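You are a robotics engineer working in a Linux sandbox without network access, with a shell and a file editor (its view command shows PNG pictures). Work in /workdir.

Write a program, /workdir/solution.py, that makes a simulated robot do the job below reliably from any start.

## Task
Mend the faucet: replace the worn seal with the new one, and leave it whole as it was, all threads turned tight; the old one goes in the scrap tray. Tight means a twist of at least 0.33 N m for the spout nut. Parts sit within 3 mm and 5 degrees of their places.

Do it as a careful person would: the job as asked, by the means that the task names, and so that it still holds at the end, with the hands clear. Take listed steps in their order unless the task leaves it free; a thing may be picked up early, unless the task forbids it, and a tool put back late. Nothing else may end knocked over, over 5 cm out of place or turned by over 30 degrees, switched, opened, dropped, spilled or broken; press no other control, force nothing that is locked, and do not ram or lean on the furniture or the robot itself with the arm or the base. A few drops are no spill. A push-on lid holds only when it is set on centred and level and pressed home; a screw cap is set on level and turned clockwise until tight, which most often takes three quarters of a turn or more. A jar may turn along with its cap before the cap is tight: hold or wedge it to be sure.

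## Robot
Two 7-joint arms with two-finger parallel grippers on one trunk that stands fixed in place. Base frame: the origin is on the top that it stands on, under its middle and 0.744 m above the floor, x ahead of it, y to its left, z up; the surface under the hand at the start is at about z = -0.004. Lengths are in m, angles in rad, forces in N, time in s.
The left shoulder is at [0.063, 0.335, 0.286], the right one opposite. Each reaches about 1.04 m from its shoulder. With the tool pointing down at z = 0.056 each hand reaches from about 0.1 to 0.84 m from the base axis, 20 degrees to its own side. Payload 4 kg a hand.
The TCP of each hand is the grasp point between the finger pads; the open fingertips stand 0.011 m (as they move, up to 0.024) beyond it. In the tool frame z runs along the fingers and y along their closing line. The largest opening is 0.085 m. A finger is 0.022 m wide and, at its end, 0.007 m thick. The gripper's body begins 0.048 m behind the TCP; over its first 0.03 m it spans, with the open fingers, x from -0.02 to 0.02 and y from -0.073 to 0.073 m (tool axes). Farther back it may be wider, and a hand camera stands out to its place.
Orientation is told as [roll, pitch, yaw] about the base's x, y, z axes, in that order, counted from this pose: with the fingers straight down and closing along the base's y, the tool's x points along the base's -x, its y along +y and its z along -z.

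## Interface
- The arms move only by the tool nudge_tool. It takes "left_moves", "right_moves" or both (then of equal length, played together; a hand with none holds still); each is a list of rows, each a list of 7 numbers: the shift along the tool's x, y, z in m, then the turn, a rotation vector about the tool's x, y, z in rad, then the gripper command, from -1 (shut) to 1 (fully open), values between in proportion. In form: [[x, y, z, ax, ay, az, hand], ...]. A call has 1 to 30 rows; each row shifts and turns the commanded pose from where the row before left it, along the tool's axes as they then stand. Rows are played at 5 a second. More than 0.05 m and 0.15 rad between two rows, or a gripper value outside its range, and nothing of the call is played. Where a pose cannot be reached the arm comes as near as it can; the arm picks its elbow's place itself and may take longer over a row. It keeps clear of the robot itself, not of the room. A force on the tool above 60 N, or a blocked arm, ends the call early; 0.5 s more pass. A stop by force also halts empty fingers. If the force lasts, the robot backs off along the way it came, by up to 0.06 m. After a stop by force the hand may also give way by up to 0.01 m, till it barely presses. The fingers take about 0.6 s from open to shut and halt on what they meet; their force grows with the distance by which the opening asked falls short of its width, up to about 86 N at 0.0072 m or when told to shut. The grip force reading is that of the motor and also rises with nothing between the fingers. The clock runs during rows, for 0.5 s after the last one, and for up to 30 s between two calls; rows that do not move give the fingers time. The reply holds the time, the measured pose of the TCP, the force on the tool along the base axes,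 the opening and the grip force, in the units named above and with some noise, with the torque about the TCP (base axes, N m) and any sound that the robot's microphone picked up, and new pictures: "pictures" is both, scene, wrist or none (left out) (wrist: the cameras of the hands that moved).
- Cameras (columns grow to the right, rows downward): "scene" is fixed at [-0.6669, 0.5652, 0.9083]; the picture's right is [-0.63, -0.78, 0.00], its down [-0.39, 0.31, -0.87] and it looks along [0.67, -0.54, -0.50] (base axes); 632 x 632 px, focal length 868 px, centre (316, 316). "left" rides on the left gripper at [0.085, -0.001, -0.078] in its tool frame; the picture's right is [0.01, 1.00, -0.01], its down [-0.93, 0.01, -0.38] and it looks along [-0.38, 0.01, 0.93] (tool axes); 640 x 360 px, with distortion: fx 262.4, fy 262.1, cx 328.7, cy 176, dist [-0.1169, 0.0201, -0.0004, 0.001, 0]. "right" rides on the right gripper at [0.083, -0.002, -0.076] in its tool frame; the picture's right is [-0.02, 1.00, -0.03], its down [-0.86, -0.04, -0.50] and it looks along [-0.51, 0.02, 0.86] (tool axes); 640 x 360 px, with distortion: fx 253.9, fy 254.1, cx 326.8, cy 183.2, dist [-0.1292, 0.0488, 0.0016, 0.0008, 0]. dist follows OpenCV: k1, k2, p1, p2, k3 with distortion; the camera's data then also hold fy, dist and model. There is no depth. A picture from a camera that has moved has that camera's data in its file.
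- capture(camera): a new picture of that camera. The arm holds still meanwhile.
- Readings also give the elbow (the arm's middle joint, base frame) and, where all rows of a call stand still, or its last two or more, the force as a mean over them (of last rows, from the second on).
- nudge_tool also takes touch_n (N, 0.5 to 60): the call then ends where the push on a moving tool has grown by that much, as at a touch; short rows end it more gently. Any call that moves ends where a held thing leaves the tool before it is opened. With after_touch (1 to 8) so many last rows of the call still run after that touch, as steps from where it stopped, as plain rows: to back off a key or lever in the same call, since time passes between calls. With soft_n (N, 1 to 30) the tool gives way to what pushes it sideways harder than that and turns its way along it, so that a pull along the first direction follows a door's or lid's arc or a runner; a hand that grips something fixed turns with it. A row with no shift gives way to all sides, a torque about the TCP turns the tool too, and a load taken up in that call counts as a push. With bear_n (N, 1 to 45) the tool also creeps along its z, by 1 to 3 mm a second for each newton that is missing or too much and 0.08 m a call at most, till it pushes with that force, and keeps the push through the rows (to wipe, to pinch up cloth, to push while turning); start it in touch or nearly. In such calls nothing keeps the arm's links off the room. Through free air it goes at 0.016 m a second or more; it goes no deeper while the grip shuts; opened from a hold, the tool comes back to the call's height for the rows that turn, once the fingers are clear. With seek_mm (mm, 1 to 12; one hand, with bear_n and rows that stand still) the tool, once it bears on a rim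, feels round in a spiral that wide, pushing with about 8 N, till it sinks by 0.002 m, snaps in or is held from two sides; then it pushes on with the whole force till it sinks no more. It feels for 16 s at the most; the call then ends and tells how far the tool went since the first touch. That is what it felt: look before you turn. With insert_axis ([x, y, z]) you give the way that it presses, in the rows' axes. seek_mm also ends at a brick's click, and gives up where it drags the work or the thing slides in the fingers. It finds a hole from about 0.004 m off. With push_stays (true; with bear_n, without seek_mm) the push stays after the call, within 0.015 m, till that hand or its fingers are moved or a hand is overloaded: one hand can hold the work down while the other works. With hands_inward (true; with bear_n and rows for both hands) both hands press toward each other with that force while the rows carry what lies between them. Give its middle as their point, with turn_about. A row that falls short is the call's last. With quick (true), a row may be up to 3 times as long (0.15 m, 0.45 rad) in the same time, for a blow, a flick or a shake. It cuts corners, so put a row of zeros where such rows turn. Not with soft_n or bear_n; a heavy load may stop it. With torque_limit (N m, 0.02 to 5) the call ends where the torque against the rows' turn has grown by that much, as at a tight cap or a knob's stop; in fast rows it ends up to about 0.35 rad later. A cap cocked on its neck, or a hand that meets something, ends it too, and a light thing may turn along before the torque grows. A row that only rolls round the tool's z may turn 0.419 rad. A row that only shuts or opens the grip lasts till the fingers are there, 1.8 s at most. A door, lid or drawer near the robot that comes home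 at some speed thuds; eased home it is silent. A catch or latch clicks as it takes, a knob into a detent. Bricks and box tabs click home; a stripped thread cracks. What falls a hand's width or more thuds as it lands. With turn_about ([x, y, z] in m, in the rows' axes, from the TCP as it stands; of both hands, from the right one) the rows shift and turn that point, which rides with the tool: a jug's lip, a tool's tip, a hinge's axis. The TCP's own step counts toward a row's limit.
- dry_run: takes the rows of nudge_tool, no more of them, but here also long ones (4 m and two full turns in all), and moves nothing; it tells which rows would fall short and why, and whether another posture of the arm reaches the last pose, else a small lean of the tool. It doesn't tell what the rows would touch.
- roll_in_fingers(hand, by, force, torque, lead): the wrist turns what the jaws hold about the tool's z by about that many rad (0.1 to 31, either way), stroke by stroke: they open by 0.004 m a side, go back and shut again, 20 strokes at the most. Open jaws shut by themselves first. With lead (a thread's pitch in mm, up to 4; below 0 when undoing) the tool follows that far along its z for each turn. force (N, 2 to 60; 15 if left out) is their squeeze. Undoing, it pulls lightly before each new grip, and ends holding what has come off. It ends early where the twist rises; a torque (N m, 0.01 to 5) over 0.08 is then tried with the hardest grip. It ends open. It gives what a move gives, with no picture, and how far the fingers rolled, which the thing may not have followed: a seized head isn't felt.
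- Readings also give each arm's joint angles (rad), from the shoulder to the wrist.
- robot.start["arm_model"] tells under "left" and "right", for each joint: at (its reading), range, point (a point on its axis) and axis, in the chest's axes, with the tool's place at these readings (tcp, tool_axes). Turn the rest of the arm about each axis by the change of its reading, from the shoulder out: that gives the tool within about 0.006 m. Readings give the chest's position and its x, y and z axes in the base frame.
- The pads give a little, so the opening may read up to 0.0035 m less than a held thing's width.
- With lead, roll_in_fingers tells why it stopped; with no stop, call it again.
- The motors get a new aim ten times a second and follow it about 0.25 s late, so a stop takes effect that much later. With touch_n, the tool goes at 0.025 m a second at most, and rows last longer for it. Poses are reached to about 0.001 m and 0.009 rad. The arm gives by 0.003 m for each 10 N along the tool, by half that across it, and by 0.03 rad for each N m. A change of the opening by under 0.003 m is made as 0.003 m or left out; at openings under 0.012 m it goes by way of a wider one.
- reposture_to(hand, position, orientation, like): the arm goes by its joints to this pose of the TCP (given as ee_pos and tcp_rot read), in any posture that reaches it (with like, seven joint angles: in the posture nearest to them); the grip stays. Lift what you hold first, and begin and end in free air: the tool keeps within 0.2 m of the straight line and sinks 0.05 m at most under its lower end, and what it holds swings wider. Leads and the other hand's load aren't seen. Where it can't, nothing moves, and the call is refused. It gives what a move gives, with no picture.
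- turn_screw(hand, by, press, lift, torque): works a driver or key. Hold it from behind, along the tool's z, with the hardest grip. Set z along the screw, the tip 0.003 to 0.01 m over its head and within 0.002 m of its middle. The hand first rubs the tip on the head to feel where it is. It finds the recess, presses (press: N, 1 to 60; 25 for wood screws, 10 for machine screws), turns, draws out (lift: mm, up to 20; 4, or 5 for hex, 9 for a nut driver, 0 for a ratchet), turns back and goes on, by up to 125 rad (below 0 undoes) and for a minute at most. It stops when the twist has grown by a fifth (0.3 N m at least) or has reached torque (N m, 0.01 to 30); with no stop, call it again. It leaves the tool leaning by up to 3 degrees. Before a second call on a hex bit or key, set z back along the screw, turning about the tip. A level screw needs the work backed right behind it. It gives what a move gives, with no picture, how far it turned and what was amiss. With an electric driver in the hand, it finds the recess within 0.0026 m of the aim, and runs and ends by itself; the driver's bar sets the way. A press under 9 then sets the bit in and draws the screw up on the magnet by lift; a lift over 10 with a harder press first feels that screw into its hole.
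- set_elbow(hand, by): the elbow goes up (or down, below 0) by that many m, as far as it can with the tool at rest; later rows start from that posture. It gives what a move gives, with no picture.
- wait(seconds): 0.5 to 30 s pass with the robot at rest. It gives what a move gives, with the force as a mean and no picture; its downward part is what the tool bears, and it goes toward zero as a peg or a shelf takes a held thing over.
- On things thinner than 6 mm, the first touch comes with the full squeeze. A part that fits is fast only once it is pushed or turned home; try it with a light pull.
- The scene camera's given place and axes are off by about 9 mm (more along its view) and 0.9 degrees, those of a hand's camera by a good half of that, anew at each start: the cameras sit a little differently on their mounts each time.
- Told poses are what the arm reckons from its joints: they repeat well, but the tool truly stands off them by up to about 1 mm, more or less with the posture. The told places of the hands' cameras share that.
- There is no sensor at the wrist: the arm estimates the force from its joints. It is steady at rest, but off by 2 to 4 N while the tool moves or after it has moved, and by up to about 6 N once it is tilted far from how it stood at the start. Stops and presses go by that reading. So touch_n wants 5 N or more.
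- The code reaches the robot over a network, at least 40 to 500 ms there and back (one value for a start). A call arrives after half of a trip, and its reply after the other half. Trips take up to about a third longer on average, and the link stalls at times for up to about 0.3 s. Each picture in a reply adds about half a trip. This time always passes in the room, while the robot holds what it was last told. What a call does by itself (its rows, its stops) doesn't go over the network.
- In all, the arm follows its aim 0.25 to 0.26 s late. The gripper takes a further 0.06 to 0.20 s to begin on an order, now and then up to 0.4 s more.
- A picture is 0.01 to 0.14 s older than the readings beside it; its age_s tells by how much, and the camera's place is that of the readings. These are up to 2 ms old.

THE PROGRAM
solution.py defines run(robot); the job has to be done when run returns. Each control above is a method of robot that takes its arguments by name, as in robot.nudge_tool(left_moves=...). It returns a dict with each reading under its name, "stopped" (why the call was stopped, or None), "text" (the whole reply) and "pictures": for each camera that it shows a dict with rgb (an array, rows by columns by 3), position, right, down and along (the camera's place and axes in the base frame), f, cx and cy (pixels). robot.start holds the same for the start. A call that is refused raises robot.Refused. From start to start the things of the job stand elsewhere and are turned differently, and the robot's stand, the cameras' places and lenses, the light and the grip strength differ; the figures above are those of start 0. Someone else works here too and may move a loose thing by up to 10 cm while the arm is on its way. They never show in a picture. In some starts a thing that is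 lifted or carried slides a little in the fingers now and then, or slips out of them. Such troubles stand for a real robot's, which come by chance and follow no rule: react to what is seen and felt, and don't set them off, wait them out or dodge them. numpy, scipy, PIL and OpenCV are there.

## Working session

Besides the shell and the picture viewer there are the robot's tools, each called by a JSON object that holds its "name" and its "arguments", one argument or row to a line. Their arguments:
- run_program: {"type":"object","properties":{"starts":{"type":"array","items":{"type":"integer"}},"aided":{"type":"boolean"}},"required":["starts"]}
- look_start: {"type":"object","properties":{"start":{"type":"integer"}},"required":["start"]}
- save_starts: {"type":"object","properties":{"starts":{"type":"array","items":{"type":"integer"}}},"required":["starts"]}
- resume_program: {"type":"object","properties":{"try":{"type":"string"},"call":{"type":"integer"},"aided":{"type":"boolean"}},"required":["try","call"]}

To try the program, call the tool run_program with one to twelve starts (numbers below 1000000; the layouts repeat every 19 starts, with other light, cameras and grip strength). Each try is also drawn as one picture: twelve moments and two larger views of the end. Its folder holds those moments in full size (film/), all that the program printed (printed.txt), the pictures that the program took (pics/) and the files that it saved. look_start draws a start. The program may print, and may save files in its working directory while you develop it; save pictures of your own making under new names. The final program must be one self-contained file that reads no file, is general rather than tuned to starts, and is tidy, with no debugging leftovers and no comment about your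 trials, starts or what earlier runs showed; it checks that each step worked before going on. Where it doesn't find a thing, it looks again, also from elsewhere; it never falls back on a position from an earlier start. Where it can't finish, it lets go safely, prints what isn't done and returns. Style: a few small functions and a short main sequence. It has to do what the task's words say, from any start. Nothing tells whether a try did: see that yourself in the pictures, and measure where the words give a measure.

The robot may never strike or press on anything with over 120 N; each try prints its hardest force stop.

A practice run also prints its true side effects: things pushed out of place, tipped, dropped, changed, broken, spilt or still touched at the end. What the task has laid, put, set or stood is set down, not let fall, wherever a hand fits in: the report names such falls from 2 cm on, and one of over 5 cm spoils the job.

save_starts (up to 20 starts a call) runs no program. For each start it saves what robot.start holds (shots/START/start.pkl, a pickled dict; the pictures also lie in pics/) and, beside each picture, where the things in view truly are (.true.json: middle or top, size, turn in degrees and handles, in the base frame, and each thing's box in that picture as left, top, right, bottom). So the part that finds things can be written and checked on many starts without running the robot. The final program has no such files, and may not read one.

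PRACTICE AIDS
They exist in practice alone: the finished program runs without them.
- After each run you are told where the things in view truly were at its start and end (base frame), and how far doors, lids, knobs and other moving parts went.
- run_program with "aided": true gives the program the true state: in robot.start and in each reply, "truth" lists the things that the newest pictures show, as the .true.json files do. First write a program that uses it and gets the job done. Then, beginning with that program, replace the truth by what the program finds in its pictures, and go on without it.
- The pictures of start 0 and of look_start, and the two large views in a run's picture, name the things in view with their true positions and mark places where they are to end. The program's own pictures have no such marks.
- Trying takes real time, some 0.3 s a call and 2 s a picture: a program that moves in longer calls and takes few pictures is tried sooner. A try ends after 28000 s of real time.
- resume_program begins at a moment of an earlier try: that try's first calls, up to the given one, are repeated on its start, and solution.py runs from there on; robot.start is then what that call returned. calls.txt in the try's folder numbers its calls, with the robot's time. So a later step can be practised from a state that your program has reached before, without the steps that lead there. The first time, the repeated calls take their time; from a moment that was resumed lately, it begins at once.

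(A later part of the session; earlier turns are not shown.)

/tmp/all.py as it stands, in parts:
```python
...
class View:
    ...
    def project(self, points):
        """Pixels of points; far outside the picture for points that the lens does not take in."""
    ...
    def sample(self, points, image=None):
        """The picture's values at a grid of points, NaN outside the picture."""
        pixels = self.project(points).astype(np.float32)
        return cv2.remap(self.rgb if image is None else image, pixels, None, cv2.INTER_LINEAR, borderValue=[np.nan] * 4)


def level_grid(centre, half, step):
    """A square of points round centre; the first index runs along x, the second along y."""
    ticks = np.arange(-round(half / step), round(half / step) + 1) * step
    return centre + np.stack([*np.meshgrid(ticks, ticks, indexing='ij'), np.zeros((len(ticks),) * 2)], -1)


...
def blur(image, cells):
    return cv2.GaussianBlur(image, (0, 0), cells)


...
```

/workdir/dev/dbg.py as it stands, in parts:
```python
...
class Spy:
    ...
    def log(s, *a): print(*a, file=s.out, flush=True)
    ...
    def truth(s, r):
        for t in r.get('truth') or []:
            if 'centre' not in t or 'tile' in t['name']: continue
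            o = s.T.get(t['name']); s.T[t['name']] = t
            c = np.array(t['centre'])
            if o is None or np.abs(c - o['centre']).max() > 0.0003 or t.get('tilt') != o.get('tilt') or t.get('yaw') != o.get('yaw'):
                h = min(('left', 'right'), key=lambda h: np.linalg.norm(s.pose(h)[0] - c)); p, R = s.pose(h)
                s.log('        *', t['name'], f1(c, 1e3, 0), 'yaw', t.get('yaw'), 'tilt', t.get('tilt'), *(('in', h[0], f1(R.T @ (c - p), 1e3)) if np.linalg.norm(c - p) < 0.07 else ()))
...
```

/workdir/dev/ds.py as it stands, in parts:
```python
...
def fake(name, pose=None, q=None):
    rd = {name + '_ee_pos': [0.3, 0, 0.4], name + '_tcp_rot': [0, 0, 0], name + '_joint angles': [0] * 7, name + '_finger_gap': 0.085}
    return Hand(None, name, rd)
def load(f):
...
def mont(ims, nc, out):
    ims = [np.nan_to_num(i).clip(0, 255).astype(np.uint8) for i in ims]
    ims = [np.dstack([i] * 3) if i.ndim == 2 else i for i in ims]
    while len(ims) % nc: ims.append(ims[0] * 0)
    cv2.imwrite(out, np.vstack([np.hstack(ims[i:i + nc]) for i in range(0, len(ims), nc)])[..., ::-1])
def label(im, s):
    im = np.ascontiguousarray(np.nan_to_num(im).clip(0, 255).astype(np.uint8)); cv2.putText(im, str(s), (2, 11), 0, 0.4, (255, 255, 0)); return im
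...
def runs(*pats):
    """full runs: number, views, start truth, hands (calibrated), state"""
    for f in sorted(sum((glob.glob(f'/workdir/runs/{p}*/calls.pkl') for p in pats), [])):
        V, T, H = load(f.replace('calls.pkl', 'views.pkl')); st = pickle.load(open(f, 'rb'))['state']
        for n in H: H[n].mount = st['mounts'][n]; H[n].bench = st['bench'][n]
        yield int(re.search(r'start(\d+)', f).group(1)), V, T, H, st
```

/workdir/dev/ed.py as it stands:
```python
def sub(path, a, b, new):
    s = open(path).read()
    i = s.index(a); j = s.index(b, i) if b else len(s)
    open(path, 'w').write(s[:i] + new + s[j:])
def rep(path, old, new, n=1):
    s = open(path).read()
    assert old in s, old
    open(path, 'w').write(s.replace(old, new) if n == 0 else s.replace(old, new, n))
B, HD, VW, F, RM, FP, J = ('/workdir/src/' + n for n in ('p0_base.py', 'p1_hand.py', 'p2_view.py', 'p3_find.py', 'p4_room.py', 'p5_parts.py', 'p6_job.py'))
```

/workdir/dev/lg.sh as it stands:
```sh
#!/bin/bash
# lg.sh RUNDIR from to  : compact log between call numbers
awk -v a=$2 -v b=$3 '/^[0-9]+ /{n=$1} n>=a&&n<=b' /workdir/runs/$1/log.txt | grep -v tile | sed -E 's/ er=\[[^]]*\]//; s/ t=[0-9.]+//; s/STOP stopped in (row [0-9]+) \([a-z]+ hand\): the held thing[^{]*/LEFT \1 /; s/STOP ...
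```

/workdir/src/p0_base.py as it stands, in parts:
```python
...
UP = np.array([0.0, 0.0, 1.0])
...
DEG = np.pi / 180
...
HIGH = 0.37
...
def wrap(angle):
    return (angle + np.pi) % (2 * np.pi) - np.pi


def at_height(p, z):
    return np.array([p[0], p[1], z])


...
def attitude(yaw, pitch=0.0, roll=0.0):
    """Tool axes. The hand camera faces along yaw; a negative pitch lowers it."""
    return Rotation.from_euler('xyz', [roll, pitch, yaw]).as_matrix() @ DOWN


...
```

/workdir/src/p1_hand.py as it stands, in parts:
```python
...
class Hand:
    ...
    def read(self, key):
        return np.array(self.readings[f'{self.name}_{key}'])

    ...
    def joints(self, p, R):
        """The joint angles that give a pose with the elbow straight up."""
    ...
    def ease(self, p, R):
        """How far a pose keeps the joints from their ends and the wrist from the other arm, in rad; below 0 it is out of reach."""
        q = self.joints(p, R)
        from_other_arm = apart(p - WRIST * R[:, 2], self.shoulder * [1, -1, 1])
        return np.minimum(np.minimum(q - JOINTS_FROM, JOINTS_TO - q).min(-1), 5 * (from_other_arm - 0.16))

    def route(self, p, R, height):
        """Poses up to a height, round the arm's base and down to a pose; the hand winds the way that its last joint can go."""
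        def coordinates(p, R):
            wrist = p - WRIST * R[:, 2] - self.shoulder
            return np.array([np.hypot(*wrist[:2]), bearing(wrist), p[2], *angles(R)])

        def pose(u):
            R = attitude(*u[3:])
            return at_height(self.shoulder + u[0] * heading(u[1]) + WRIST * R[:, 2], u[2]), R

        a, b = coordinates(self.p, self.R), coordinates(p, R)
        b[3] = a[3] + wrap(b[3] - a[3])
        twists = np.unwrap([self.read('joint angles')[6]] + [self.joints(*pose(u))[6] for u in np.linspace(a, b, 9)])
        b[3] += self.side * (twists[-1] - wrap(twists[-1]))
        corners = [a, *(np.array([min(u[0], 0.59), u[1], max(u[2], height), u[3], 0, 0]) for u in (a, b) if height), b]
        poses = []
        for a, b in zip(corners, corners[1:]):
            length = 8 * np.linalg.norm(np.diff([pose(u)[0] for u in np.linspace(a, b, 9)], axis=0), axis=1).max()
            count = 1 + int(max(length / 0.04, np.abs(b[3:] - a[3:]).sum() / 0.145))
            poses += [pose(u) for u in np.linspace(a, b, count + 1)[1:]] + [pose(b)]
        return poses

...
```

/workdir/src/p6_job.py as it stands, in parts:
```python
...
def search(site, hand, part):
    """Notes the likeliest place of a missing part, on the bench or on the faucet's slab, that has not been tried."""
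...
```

```bash
cd /workdir && cat dev/t14.py dev/e19.py; ls; ls -d runs/* 2>/dev/null | tail -30
```

```text
exec(open('/workdir/dev/ds.py').read())
import time
BODY = {'faucet lever': (np.array([(0, 12, 11, 11, 12), (0, 12, -11, 11, 12), (26, 23, 0, 7, 3.8), (50, 29, 0, 7, 3.8), (77, 35.5, 0, 7, 3.8)]) / 1000,
                         [(0.0072, 27, 0), (0.016, 6, 90), (0.016, 6, -90), (0.026, -11, 180)], (0.034, 0, 0.0205)),
        'spout': (np.array([(0, 28, 18, 18, 28), (0, 28, -18, 18, 28), (45, 34, 0, 9, 10), (82, 49, 0, 9, 10), (120, 64, 0, 9, 10), (162, 37, 10, 0, 0)]) / 1000,
                  [(0.0048, 11, 0), (0.025, 5, 90), (0.025, 5, -90), (0.058, -7, 180)], (0.0735, 0, 0.0395))}
def greyness(view):
    warm = tint(view.hand.bench) @ [1, -1]
    return ((warm - tint(view.rgb) @ [1, -1]) / max(K * warm, 0.2)).clip(0, 1).astype(np.float32)
K = float(sys.argv[1]); D0 = float(sys.argv[2]); D1 = float(sys.argv[3])
def fit(views, name, s, grid, step, yaws):
    spans, rests, mid = BODY[name]
    out = []
    G = [greyness(v) for v in views]
    for rise, lean, roll in rests:
        M = attitude(0, lean * DEG, roll * DEG) @ DOWN
        C = s * (spans[:, :2] @ M.T[::2] + rise * UP); h = s * spans[:, 2:] @ M.T * [1, 1, 0]
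        o = at_height(C[3], 0); C = C - o
        d = h * (D1 + D0 / np.linalg.norm(h, axis=1, keepdims=True))
        probes = np.array([C + h - d, C - h + d, C + h + d, C - h - d])
        probes = np.array([probes @ (attitude(yaw) @ DOWN).T for yaw in yaws], np.float32)
        ridge = sum(cv2.morphologyEx(np.nan_to_num(v.sample(grid + C[3], g)), cv2.MORPH_TOPHAT, disc(0.014 / step)) for v, g in zip(views, G))
        ridge = blur(ridge, 0.002 / step) * (1 - apart(grid, grid.mean((0, 1))))
        spots = grid.reshape(-1, 3)[np.argsort(ridge, None)[-1000:]]
        score = 0
        for v, g in zip(views, G):
            a = np.nan_to_num(v.sample(spots[:, None] + probes.reshape(-1, 3), g)).reshape(len(spots), len(yaws), 2, 2, -1)
            score = score + (a[:, :, 0] - a[:, :, 1]).clip(0).min(2) / len(views)
        score = np.sqrt(score).mean(-1) ** 2
        i, j = peak(score)
        Z = attitude(yaws[j]) @ DOWN
        far = score[apart(spots, spots[i]) > 0.05]
        out.append((score.max(), spots[i] + Z @ (s * (M @ mid + rise * UP) - o), yaws[j], roll, far.max() if far.size else 0))
    return out
if __name__ == '__main__':
 for name,k in ('faucet lever',0),('spout',4):
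  for n,V,T,H,st in runs('036'):
    W=[v for v in V if v.tag.startswith('look_round')][4*k:4*k+4]
    if len(W)<4: continue
    t=W[-1].truth[name]; c=np.array(t['centre'])
    if not -0.02<c[2]<0.07: continue
    t0=time.time()
    grid=level_grid(at_height(np.mean([v.camera()[0] for v in W],0) if k else st['foot'], st['foot'][2]), 0.35, 0.002)
    out = fit(W, name, st['scale'], grid, 0.002, np.arange(0,360,3)*DEG)
    print(n, name[-5:], 'tilt', t['tilt'], *[f'| {r:4d} {a:.2f} {apart(p,c)*1e3:3.0f}mm {y/DEG:3.0f}' for a,p,y,r,_ in sorted(out,key=lambda o:-o[0])], 'other %.2f'%max(o[4] for o in out), f'{time.time()-t0:.0f}s')
def experiment(robot):
    site = Site(robot); rng = np.random.default_rng()
    survey(site); dot = find_faucet(site); map_bench(site, dot); feel_bench(site, dot)
    hand, helper = site.hand, site.helper
    nearer = min(site.hands, key=lambda arm: apart(arm.shoulder, dot))
    def raw(h, poses, opens, **k):
        rows = []
        for (p, R), o in zip(poses, opens):
            rows.append([*(h.R.T @ (p - h.p)), *turn_between(h.R, R), o / 0.0425 - 1]); h.p, h.R = p, R
        h.opening = opens[-1]
        h.note(robot.nudge_tool(**{h.name + '_moves': np.round(rows, 4).tolist()}, **k)); h.load = None
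    def flick(site, h, part):
        g = float(h.read('finger_gap')) + 0.004
        h.line(h.p - 0.008 * UP)
        p = h.p + [*rng.normal(0, 0.004, 2), 0.025]
        raw(h, [(h.p, h.R), (p, h.R), (p + 0.01 * UP, h.R)] + [(p + 0.01 * UP, h.R)] * 6, [g] * 9)
    def midway(site, h, part):
        g = float(h.read('finger_gap')) + (0.005 if part.force else 0.02)
        if part is SPOUT: poses = h.route(*h.aside, HIGH)
        else:
            spot = site.free_spot(0.04, (h, part))
            poses = h.route(*site.roomiest(h, [grasp(part, spot + 0.035 * UP, yaw, part.lean) for yaw in YAWS]), HIGH)
        k = rng.integers(3, len(poses) - 4)
        if k > 20: h.play(poses[:k - 20]); poses = poses[k - 20:]; k = 20
        raw(h, poses[:k + 3] + [poses[k + 2]] * 6, [h.opening] * k + [g] * 9)
    out = []
    for h, part, how in (nearer, LEVER, flick), (nearer, DOME, midway), (hand, NUT, midway), (hand, RING, midway), (helper, SPOUT, midway), (hand, WORN_SEAL, midway):
        site.make_way(h); take(site, h, part); how(site, h, part); at = h.p
        rise_clear(site, h); h.jaws(0.02)
        look_round(h, site.foot if how is flick else at_height(at, 0))
        t = SPY.T[part.name]; c = np.array(t['centre'])
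        out.append(f"{part.name.split()[-1]} z{at[2]*1e3:.0f} d{apart(c, at)*1e3:.0f} h{(c[2]-site.foot[2])*1e3:.0f} t{t['tilt']}")
    print(' | '.join(out))
__pycache__
dev
old
pics
runs
shots
solution.py
src
start0
v
runs/031_start124
runs/031_start126
runs/031_start128
runs/032_start116
runs/033_start116
runs/034_start115
runs/034_start116
runs/034_start117
runs/034_start119
runs/034_start121
runs/034_start122
runs/034_start123
runs/034_start124
runs/034_start125
runs/034_start127
runs/034_start130
runs/034_start131
runs/035_start131
runs/036_start133
runs/036_start134
runs/036_start135
runs/036_start136
runs/036_start137
runs/036_start139
runs/036_start141
runs/036_start142
runs/036_start143
runs/036_start145
runs/036_start147
runs/036_start151
```

```bash
cd /workdir && cp -r src old/src_ctx7a && grep -n "would meet" runs/036_start134/log.txt | cut -c1-420; n=$(grep "would meet" runs/036_start134/log.txt | head -1 | cut -d' ' -f1); dev/lg.sh 036_start134 $((n-5)) $n 230; python3 -c "
import pickle
s=pickle.load(open('shots/0/start.pkl','rb'))
m=s['arm_model']['right']; print(m.keys() if hasattr(m,'keys') else type(m)); print([j['range'] for j in m['joints']])"
```

```text
191:153 t=386.7 midway/raw:nut r p=[288.5 114.4 369.8] a=[5 0 -0] e=[168.5 4.4 -0.2] er=[-2 1 1481] F=[-0 1 -2] Tz=-0.11 g=45.8/50.8 ff=50.4   {'right hand out of reach, approached as far as the arm can': 'row 7 (row 7: the arm would meet the other arm; short by 0.007 m and 0.052 rad)'}
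195:155 t=389.3 look_round/travel:nut r p=[288.5 114.3 369.6] a=[5 0 0] e=[47.4 -21.7 -0.4] er=[0 0 1241] F=[0 2 -2] Tz=-0.09 g=45.8/20.0 ff=81.1 q=[0.6 0.7 -1.2 1.0 0.7 1.8 1.7]  {'right hand out of reach, approached as far as the arm can': 'row 3 (row 3: the arm would meet the other arm; short by 0.03 m and 0.052 rad)'}

148 unscrew/comes_along:nut r p=[315.9 109.6 167.0] a=[18 -0 0] e=[0.3 -0.1 0.1] F=[0 1 -1] Tz=-0.17 g=45.8/40.3 ff=50.5 * spout nut [316 109 150] yaw -9 tilt 0 in r [0.1 -0.7 17.0]
149 unscrew/lift_off/line:nut r p=[315.8 108.9 190.7] a=[18 -0 0] e=[0.3 -0.8 -0.2] F=[-2 1 -0] Tz=-0.19 g=45.8/40.3 ff=50.4 * spout nut [316 109 174] yaw -9 tilt 0 in r [-0.2 -0 16.7]
150 unscrew/lift_off/line:nut r p=[315.8 109.7 215.5] a=[18 0 0] e=[0.2 -0 -0.0] F=[-2 1 -2] Tz=-0.22 g=45.8/40.3 ff=50 * spout nut [316 110 198] yaw -9 tilt 0 in r [-0.3 0.2 17.5]
151 unscrew/lift_off/line:nut r p=[316 109.5 215.3] a=[18 0 0] e=[0.4 -0.2 -0.2] F=[-1 2 -2] Tz=-0.23 g=45.8/40.3 ff=50.6 * spout nut [316 109 198] yaw -9 tilt 0 in r [0.2 -0.5 17.3]
152 unscrew/lift_off/grip/jaws:nut r p=[316 109.5 215.3] a=[18 0 0] e=[0.3 -0.1 -0.2] F=[-1 2 -2] Tz=-0.22 g=45.8/40.3 ff=50
 roomiest [120 110 55] [-80 0 0] margin 0.047 ease 0.34
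153 midway/raw:nut r p=[288.5 114.4 369.8] a=[5 0 -0] e=[168.5 4.4 -0.2] F=[-0 1 -2] Tz=-0.11 g=45.8/50.8 ff=50.4 {'right hand out of reach, approached as far as the arm can': 'row 7 (row 7: the arm would meet the other arm; short

dict_keys(['at', 'range', 'point', 'axis', 'slides', 'tcp', 'tool_axes'])Traceback (most recent call last):
  File "<string>", line 4, in <module>
    m=s['arm_model']['right']; print(m.keys() if hasattr(m,'keys') else type(m)); print([j['range'] for j in m['joints']])
                                                                                                             ~^^^^^^^^^^
KeyError: 'joints'
```

```bash
cd /workdir && python3 -c "
import pickle,glob,numpy as np
s=pickle.load(open('shots/0/start.pkl','rb'))
print(s['arm_model']['right']['range'])
D=pickle.load(open('runs/036_start134/calls.pkl','rb'))
last=None
for c in D['calls']:
    r=c['reply']
    if 'travel' in c['tag'] or 'raw' in c['tag']: print(c['n'],c['tag'][-30:],c['hand'][0],np.round(r['left_elbow'],2),np.round(r['left_joint angles'],1),np.round(r['right_elbow'],2), np.round(r['right_joint angles'][2],1))
" | tail -22; python3 - <<'E'
import pickle,glob,numpy as np
for f in sorted(glob.glob('/workdir/runs/034*/calls.pkl')):
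    D=pickle.load(open(f,'rb'))
    q=np.array([[c['reply'][h+'_joint angles'][2] for h in('left','right')] for c in D['calls']])
    e=np.array([np.linalg.norm(np.subtract(c['reply']['left_elbow'],c['reply']['right_elbow'])) for c in D['calls']])
    print(f[-22:-10], q.min(0).round(1), q.max(0).round(1), 'elbow dist min %.2f'%e.min(), D['calls'][e.argmin()]['tag'][-40:], 'aside q3', [round(c['reply'][c['hand']+'_joint angles'][2],1) for c in D['calls'] if 'make_way' in c['tag'] or 'hold_aside' in c['tag']])
E
```

```text
52 map_bench/look_round/travel r [0.06 0.34 0.71] [-0.1  0.   0.2  1.4  0.2  1.7 -1.2] [ 0.26 -0.26  0.65] -0.6
54 feel_bench/descend/travel r [0.06 0.34 0.71] [-0.1  0.   0.2  1.4  0.2  1.7 -1.2] [ 0.2  -0.09  0.6 ] -0.6
56 make_way/travel:lever r [0.06 0.34 0.71] [-0.1  0.   0.2  1.4  0.2  1.7 -1.2] [ 0.06 -0.34  0.71] 0.1
57 make_way/travel:lever r [0.06 0.34 0.71] [-0.1  0.   0.2  1.4  0.2  1.7 -1.2] [ 0.06 -0.34  0.71] 0.1
58 l_off/over_faucet/travel:lever l [0.07 0.24 0.7 ] [ 1.6  0.2  1.1  1.9 -0.2  1.1 -2.9] [ 0.06 -0.34  0.71] 0.1
68 flick/raw:lever l [0.06 0.24 0.7 ] [ 1.6  0.2  1.1  2.  -0.2  1.1 -2.9] [ 0.06 -0.34  0.71] 0.1
70 look_round/travel:lever l [0.1  0.24 0.69] [ 1.2  0.2  0.8  1.4 -0.2  1.5 -0.6] [ 0.06 -0.34  0.71] 0.1
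72 look_round/travel:lever l [0.07 0.31 0.71] [ 1.5  0.   1.   1.6 -0.   1.5 -2.3] [ 0.06 -0.34  0.71] 0.1
74 look_round/travel:lever l [0.07 0.32 0.71] [ 1.4  0.   0.6  1.6 -0.   1.5  1.3] [ 0.06 -0.34  0.71] 0.1
75 look_round/travel:lever l [0.07 0.32 0.71] [ 1.4  0.   0.5  1.6 -0.   1.5  2.4] [ 0.06 -0.34  0.71] 0.1
77 look_round/travel:lever l [0.08 0.23 0.69] [ 1.4  0.2  0.7  1.4 -0.1  1.5  0.9] [ 0.06 -0.34  0.71] 0.1
79 ll_off/over_faucet/travel:dome l [0.09 0.27 0.7 ] [ 1.2  0.2  0.6  1.9 -0.1  1.1  2.2] [ 0.06 -0.34  0.71] 0.1
88 midway/raw:dome l [0.12 0.22 0.69] [ 1.1  0.3  0.9  1.4 -0.2  1.6  1. ] [ 0.06 -0.34  0.71] 0.1
90 look_round/travel:dome l [0.19 0.14 0.64] [ 1.   0.6  1.2  1.2 -0.5  1.7 -0.3] [ 0.06 -0.34  0.71] 0.1
92 look_round/travel:dome l [0.12 0.07 0.62] [ 1.4  0.7  1.9  1.6 -0.6  1.8 -1.5] [ 0.06 -0.34  0.71] 0.1
94 look_round/travel:dome l [0.08 0.27 0.7 ] [ 1.4  0.1  1.   1.6 -0.1  1.5  1.6] [ 0.06 -0.34  0.71] 0.1
95 look_round/travel:dome l [0.08 0.28 0.7 ] [ 1.3  0.1  0.8  1.6 -0.1  1.5  2.5] [ 0.06 -0.34  0.71] 0.1
97 look_round/travel:dome l [0.14 0.13 0.65] [ 1.2  0.5  1.1  1.2 -0.5  1.7  1.2] [ 0.06 -0.34  0.71] 0.1
99 make_way/travel:nut l [0.19 0.18 0.66] [ 0.9  0.5  2.   1.4 -0.3  1.7 -0.6] [ 0.06 -0.34  0.71] 0.1
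100 unscrew/over_faucet/travel:nut r [0.19 0.18 0.66] [ 0.9  0.5  2.   1.4 -0.3  1.7 -0.6] [ 0.21 -0.17  0.65] -0.3
153 midway/raw:nut r [0.19 0.18 0.66] [ 0.9  0.5  2.   1.4 -0.3  1.7 -0.6] [ 0.29 -0.19  0.61] -1.2
155 look_round/travel:nut r [0.19 0.18 0.66] [ 0.9  0.5  2.   1.4 -0.3  1.7 -0.6] [ 0.29 -0.19  0.61] -1.2
034_start115 [-0.5 -1.5] [1.2 1.4] elbow dist min 0.37 unscrew/new_grip:nut aside q3 [0.2, 0.3, 0.2, 0.2, 0.4, 0.5, 0.0, 0.1, 0.3, 0.4, -0.4, 0.0, 0.2, 0.3, 0.3, 0.3, 0.4]
034_start116 [-1.  -1.7] [0.4 1.6] elbow dist min 0.38 screw_on/turn_nut:nut aside q3 [-0.2, -0.0, -1.1, -0.9, 0.0, 0.0, -0.2, 0.1, 0.1, 0.1, 0.1]
034_start117 [-0.6 -1.4] [0.6 1.2] elbow dist min 0.37 unscrew/new_grip/grip/jaws:nut aside q3 [0.2, 0.2, -0.4, 0.0, 0.4, -0.1, 0.3, 0.3, -0.3, 0.0, 0.3, 0.3, 0.3, 1.0]
034_start119 [-0.7 -1.5] [0.4 1.4] elbow dist min 0.37 unscrew/new_grip/grip/jaws:nut aside q3 [-0.1, 0.0, -0.3, 0.0, -0.0, 0.3, 0.1, 0.2, 0.2, -0.0, 0.3]
034_start121 [-0.7 -1.6] [0.5 1.6] elbow dist min 0.37 unscrew/new_grip:nut aside q3 [0.0, 0.2, -0.7, -0.6, 0.2, 0.2, 0.0, 0.0, 0.2, 0.2, 0.2]
034_start122 [-0.8 -2.1] [0.4 1.4] elbow dist min 0.37 unscrew/new_grip:nut aside q3 [-0.1, 0.0, 0.0, 0.3, 0.3, -0.1, 0.3, 0.3]
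034_start123 [-0.5 -1. ] [0.9 0.5] elbow dist min 0.47 find_faucet/circle/travel aside q3 [0.1, 0.2, -0.6, -0.2, 0.2]
034_start124 [-1.2 -0.8] [1.3 0.5] elbow dist min 0.43 screw_on/new_grip:nut aside q3 [-0.0, 0.1, 0.1, 0.1, 0.4, -0.3, 0.1, 1.3, 1.2, 0.0, 0.1, 1.1, 0.1, 0.2, 0.2, 0.5, 0.5]
034_start125 [-0.7 -1.5] [0.5 1.3] elbow dist min 0.37 unscrew/new_grip/grip/jaws:nut aside q3 [0.1, 0.2, -0.5, -0.1, 0.4, 0.1, 0.1, 0.3, 0.3, -0.3, 0.0, 0.3, 0.3, 0.3, 0.6]
034_start127 [-0.8 -1.6] [0.9 1.4] elbow dist min 0.37 unscrew/new_grip/grip/jaws:nut aside q3 [0.2, 0.3, -0.9, -0.4, 0.4, 0.4, 0.3, 0.2, 0.4, 0.4, -0.4, -0.0, 0.3, 0.3, 0.3, 0.2, 0.2]
034_start130 [-1.1 -0.7] [1.3 0.6] elbow dist min 0.40 lay_aside/sink:nut aside q3 [0.1, 0.2, 0.1, 0.2, 0.4, -0.1, 0.1, 0.9, 0.8, 0.1, 0.1, 0.8, 0.8, 0.1, 0.2, 0.2, -0.2, -0.0]
034_start131 [-1.4 -1.5] [2.  0.4] elbow dist min 0.40 pick_up/hover/descend/travel:lever aside q3 [-0.5, -0.4, -1.1, -0.6]
```

```bash
cd /workdir
python3 - <<'E'
exec(open('/workdir/dev/ed.py').read())
sub(HD, "        twists = np.unwrap(", "        poses = []", """        corners = np.array([a, *([min(u[0], 0.59), u[1], max(u[2], height), u[3], 0, 0] for u in (a, b) if height), b])
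        way = np.concatenate(np.linspace(corners[:-1], corners[1:], 9, axis=1))
        twist = np.unwrap([self.read('joint angles')[6], *(self.joints(*pose(u))[6] for u in way)])[-1]
        corners[len(corners) // 2:, 3] += self.side * (twist - wrap(twist))
""")
E
cat > dev/t16.py <<'E'
exec(open('/workdir/dev/ds.py').read())
rng=np.random.default_rng(0)
for name in 'left','right':
    h=fake(name); worst=[]; 
    def rnd():
        while 1:
            p=np.array([rng.uniform(0.1,0.65),rng.uniform(-0.5,0.5),rng.uniform(0.03,0.25)]); R=attitude(rng.uniform(-3.14,3.14),rng.choice([0,27,-39,-18,18,35])*DEG)
            if h.ease(p,R)>0.02 and h.ease(p+0.14*UP,R)>0.02: return p,R
    for _ in range(150):
        h.p,h.R=rnd(); h.readings[name+'_joint angles']=h.joints(h.p,h.R); p,R=rnd()
        q=np.array([h.joints(*x) for x in h.route(p,R,HIGH)])
        worst.append((np.abs(np.unwrap(q[:,6])).max(), q[:,5].min(), q[:,5].max(), q[:,3].max()))
    w=np.array(worst); print(name, np.sort(w[:,0])[-6:], np.sort(w[:,1])[:4], np.sort(w[:,2])[-4:], np.sort(w[:,3])[-3:])
E
python3 dev/t16.py; python3 -c "
import pickle
print(pickle.load(open('shots/0/start.pkl','rb'))['arm_model']['right']['range'])"; python3 dev/t14.py 1.0 0.002 0.15
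```

```text
left [2.764 2.779 2.787 2.797 2.807 2.809] [0.17  0.199 0.233 0.241] [1.859 1.859 1.859 1.859] [2.391 2.409 2.409]
right [2.769 2.773 2.775 2.789 2.826 2.873] [0.15  0.252 0.264 0.3  ] [1.859 1.859 1.859 1.859] [2.363 2.419 2.419]
[[-3.05433, 3.05433], [-2.19911, 2.19911], [-3.05433, 3.05433], [0.03491, 2.53073], [-3.05433, 3.05433], [-2.04204, 2.04204], [-3.05433, 3.05433]]
133 lever tilt 5 |  180 0.23   2mm   9 |    0 0.21   5mm  12 |  -90 0.15   6mm 348 |   90 0.12   4mm  27 other 0.22 3s
134 lever tilt 169 |  180 0.21 220mm  48 |    0 0.20 188mm 234 |  -90 0.16 226mm  36 |   90 0.15  11mm  36 other 0.19 3s
135 lever tilt 90 |  -90 0.27   2mm 255 |  180 0.24   3mm 270 |    0 0.21   8mm 273 |   90 0.16   8mm 285 other 0.17 3s
136 lever tilt 90 |   90 0.38   9mm 213 |  180 0.25  11mm 198 |  -90 0.23   6mm 186 |    0 0.22  20mm 195 other 0.20 3s
137 lever tilt 90 |  -90 0.59   4mm  78 |  180 0.45   1mm  93 |    0 0.38   4mm  93 |   90 0.31   8mm 105 other 0.28 3s
139 lever tilt 142 |    0 0.18 104mm 246 |  180 0.17 104mm 243 |  -90 0.16 240mm  81 |   90 0.09  95mm 249 other 0.14 3s
142 lever tilt 88 |   90 0.31   6mm 195 |  -90 0.23   2mm 162 |    0 0.22   5mm 180 |  180 0.22 175mm  93 other 0.22 3s
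145 lever tilt 169 |  180 0.53   2mm 282 |    0 0.41   2mm 282 |   90 0.16   4mm 303 |  -90 0.15 179mm 282 other 0.26 3s
147 lever tilt 90 |   90 0.39   3mm 264 |  180 0.36   2mm 246 |    0 0.31   4mm 246 |  -90 0.24   4mm 231 other 0.19 3s
151 lever tilt 90 |  -90 0.41   2mm  84 |  180 0.29   1mm  99 |   90 0.24   5mm 114 |    0 0.22   5mm  99 other 0.25 3s
137 spout tilt 173 |  180 0.31   9mm 222 |    0 0.24  15mm 228 |   90 0.21  12mm 240 |  -90 0.20  12mm 204 other 0.14 3s
139 spout tilt 12 |    0 0.17   5mm 255 |  -90 0.16  56mm  45 |   90 0.15   5mm 102 |  180 0.14   1mm 255 other 0.13 3s
141 spout tilt 90 |  -90 0.57   3mm 216 |    0 0.37   3mm 231 |  180 0.25   9mm 237 |   90 0.17   9mm 261 other 0.15 3s
142 spout tilt 10 |    0 0.32   2mm 132 |  180 0.24   8mm 132 |   90 0.15  28mm 330 |  -90 0.15   7mm 108 other 0.10 3s
151 spout tilt 90 |  -90 0.30 159mm 147 |   90 0.24 174mm 192 |  180 0.20 135mm 165 |    0 0.12 190mm 351 other 0.26 3s
```

```bash
cd /workdir && cat > dev/t17.py <<'E'
exec(open('/workdir/dev/ds.py').read())
ims=[]
want=[(133,0),(134,0),(139,0),(139,4),(151,4)]
D={n:(V,st) for n,V,T,H,st in runs('036') if n in [w[0] for w in want]}
for n,k in want:
    V,st=D[n]; name='spout' if k else 'faucet lever'
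    W=[v for v in V if v.tag.startswith('look_round')][4*k:4*k+4]
    c=np.array(W[-1].truth[name]['centre'])
    for v in W:
        px=v.project(c); r=90 if k else 60
        ims.append(label(cv2.resize(cv2.getRectSubPix(v.rgb.astype(np.uint8),(2*r,2*r),tuple(map(float,px))),(240,240),interpolation=cv2.INTER_CUBIC),n))
mont(ims,4,'v/a.png')
E
python3 dev/t17.py
```

```text
(no output)
```

View /workdir/v/a.png

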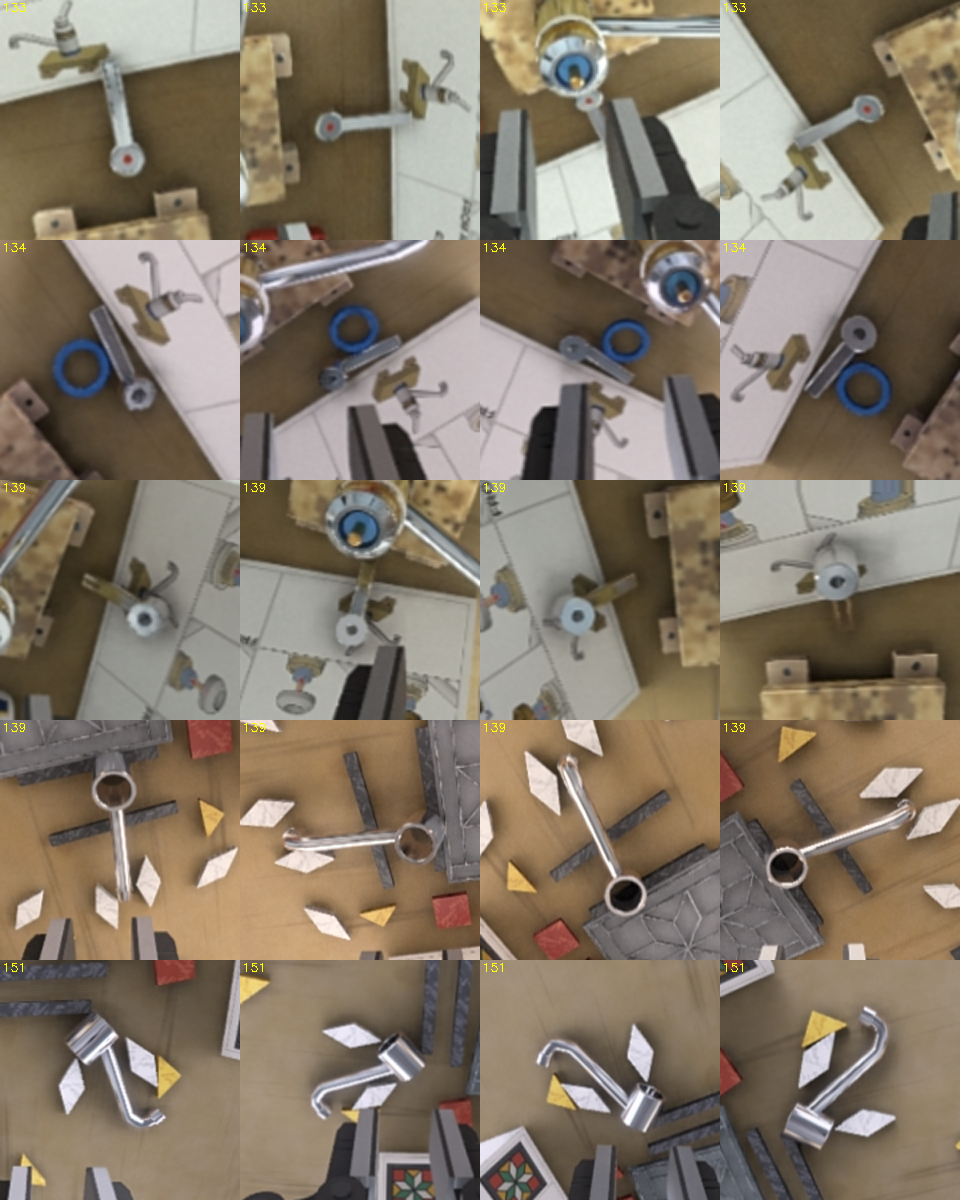

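```bash
cd /workdir && cat > dev/t18.py <<'E'
exec(open('/workdir/dev/ds.py').read())
import warnings,time; warnings.simplefilter('ignore')
def logs(v, grid): return np.log(v.sample(grid, blur(v.rgb, 0.8)) + 12)
def plate(views, grid):
    L = np.array([logs(v, grid) - np.log(v.hand.bench + 12) for v in views], np.float32)
    L -= np.nanmedian((L - np.nanmedian(L, 0))[:, ::4, ::4], (1, 2), keepdims=True)
    return np.nanmedian(L, 0)
def change(v, grid, P):
    d = np.nan_to_num(logs(v, grid) - np.log(v.hand.bench + 12) - P)
    d8 = (128 + 64 * d).clip(0, 255).astype(np.uint8)
    d = (d8.astype(np.float32) - cv2.medianBlur(d8, 41)) / 64
    return np.abs(d.mean(-1)), np.abs(d[..., 0] - d[..., 2])
if __name__=='__main__':
  ims=[]
  want=[(133,0),(134,0),(139,0),(139,4),(151,4)]
  D={n:(V,st) for n,V,T,H,st in runs('036') if n in [w[0] for w in want]}
  for n,k in want:
    V,st=D[n]; name='spout' if k else 'faucet lever'
    W=[v for v in V if v.tag.startswith('look_round')][4*k:4*k+4]
    O=[v for v in V if not v.tag.startswith('look_round')]
    c=np.array(W[-1].truth[name]['centre']); grid=level_grid(at_height(c,st['foot'][2]+0.002),0.16,0.002)
    t=time.time(); P=plate(O,grid); print(time.time()-t)
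    C=np.array([change(v,grid,P) for v in W])
    for im in np.exp(P)*W[0].hand.bench, W[0].sample(grid), C[0,0]*400, C[0,1]*800, np.median(C[:,0]*300+C[:,1]*500,0):
        ims.append(cv2.resize(np.nan_to_num(im).astype(np.float32),(220,220)))
  mont(ims,5,'v/a.png')
E
python3 dev/t18.py
```

```text
0.1547837257385254
0.1471548080444336
0.15185141563415527
0.14117956161499023
0.1408066749572754
```

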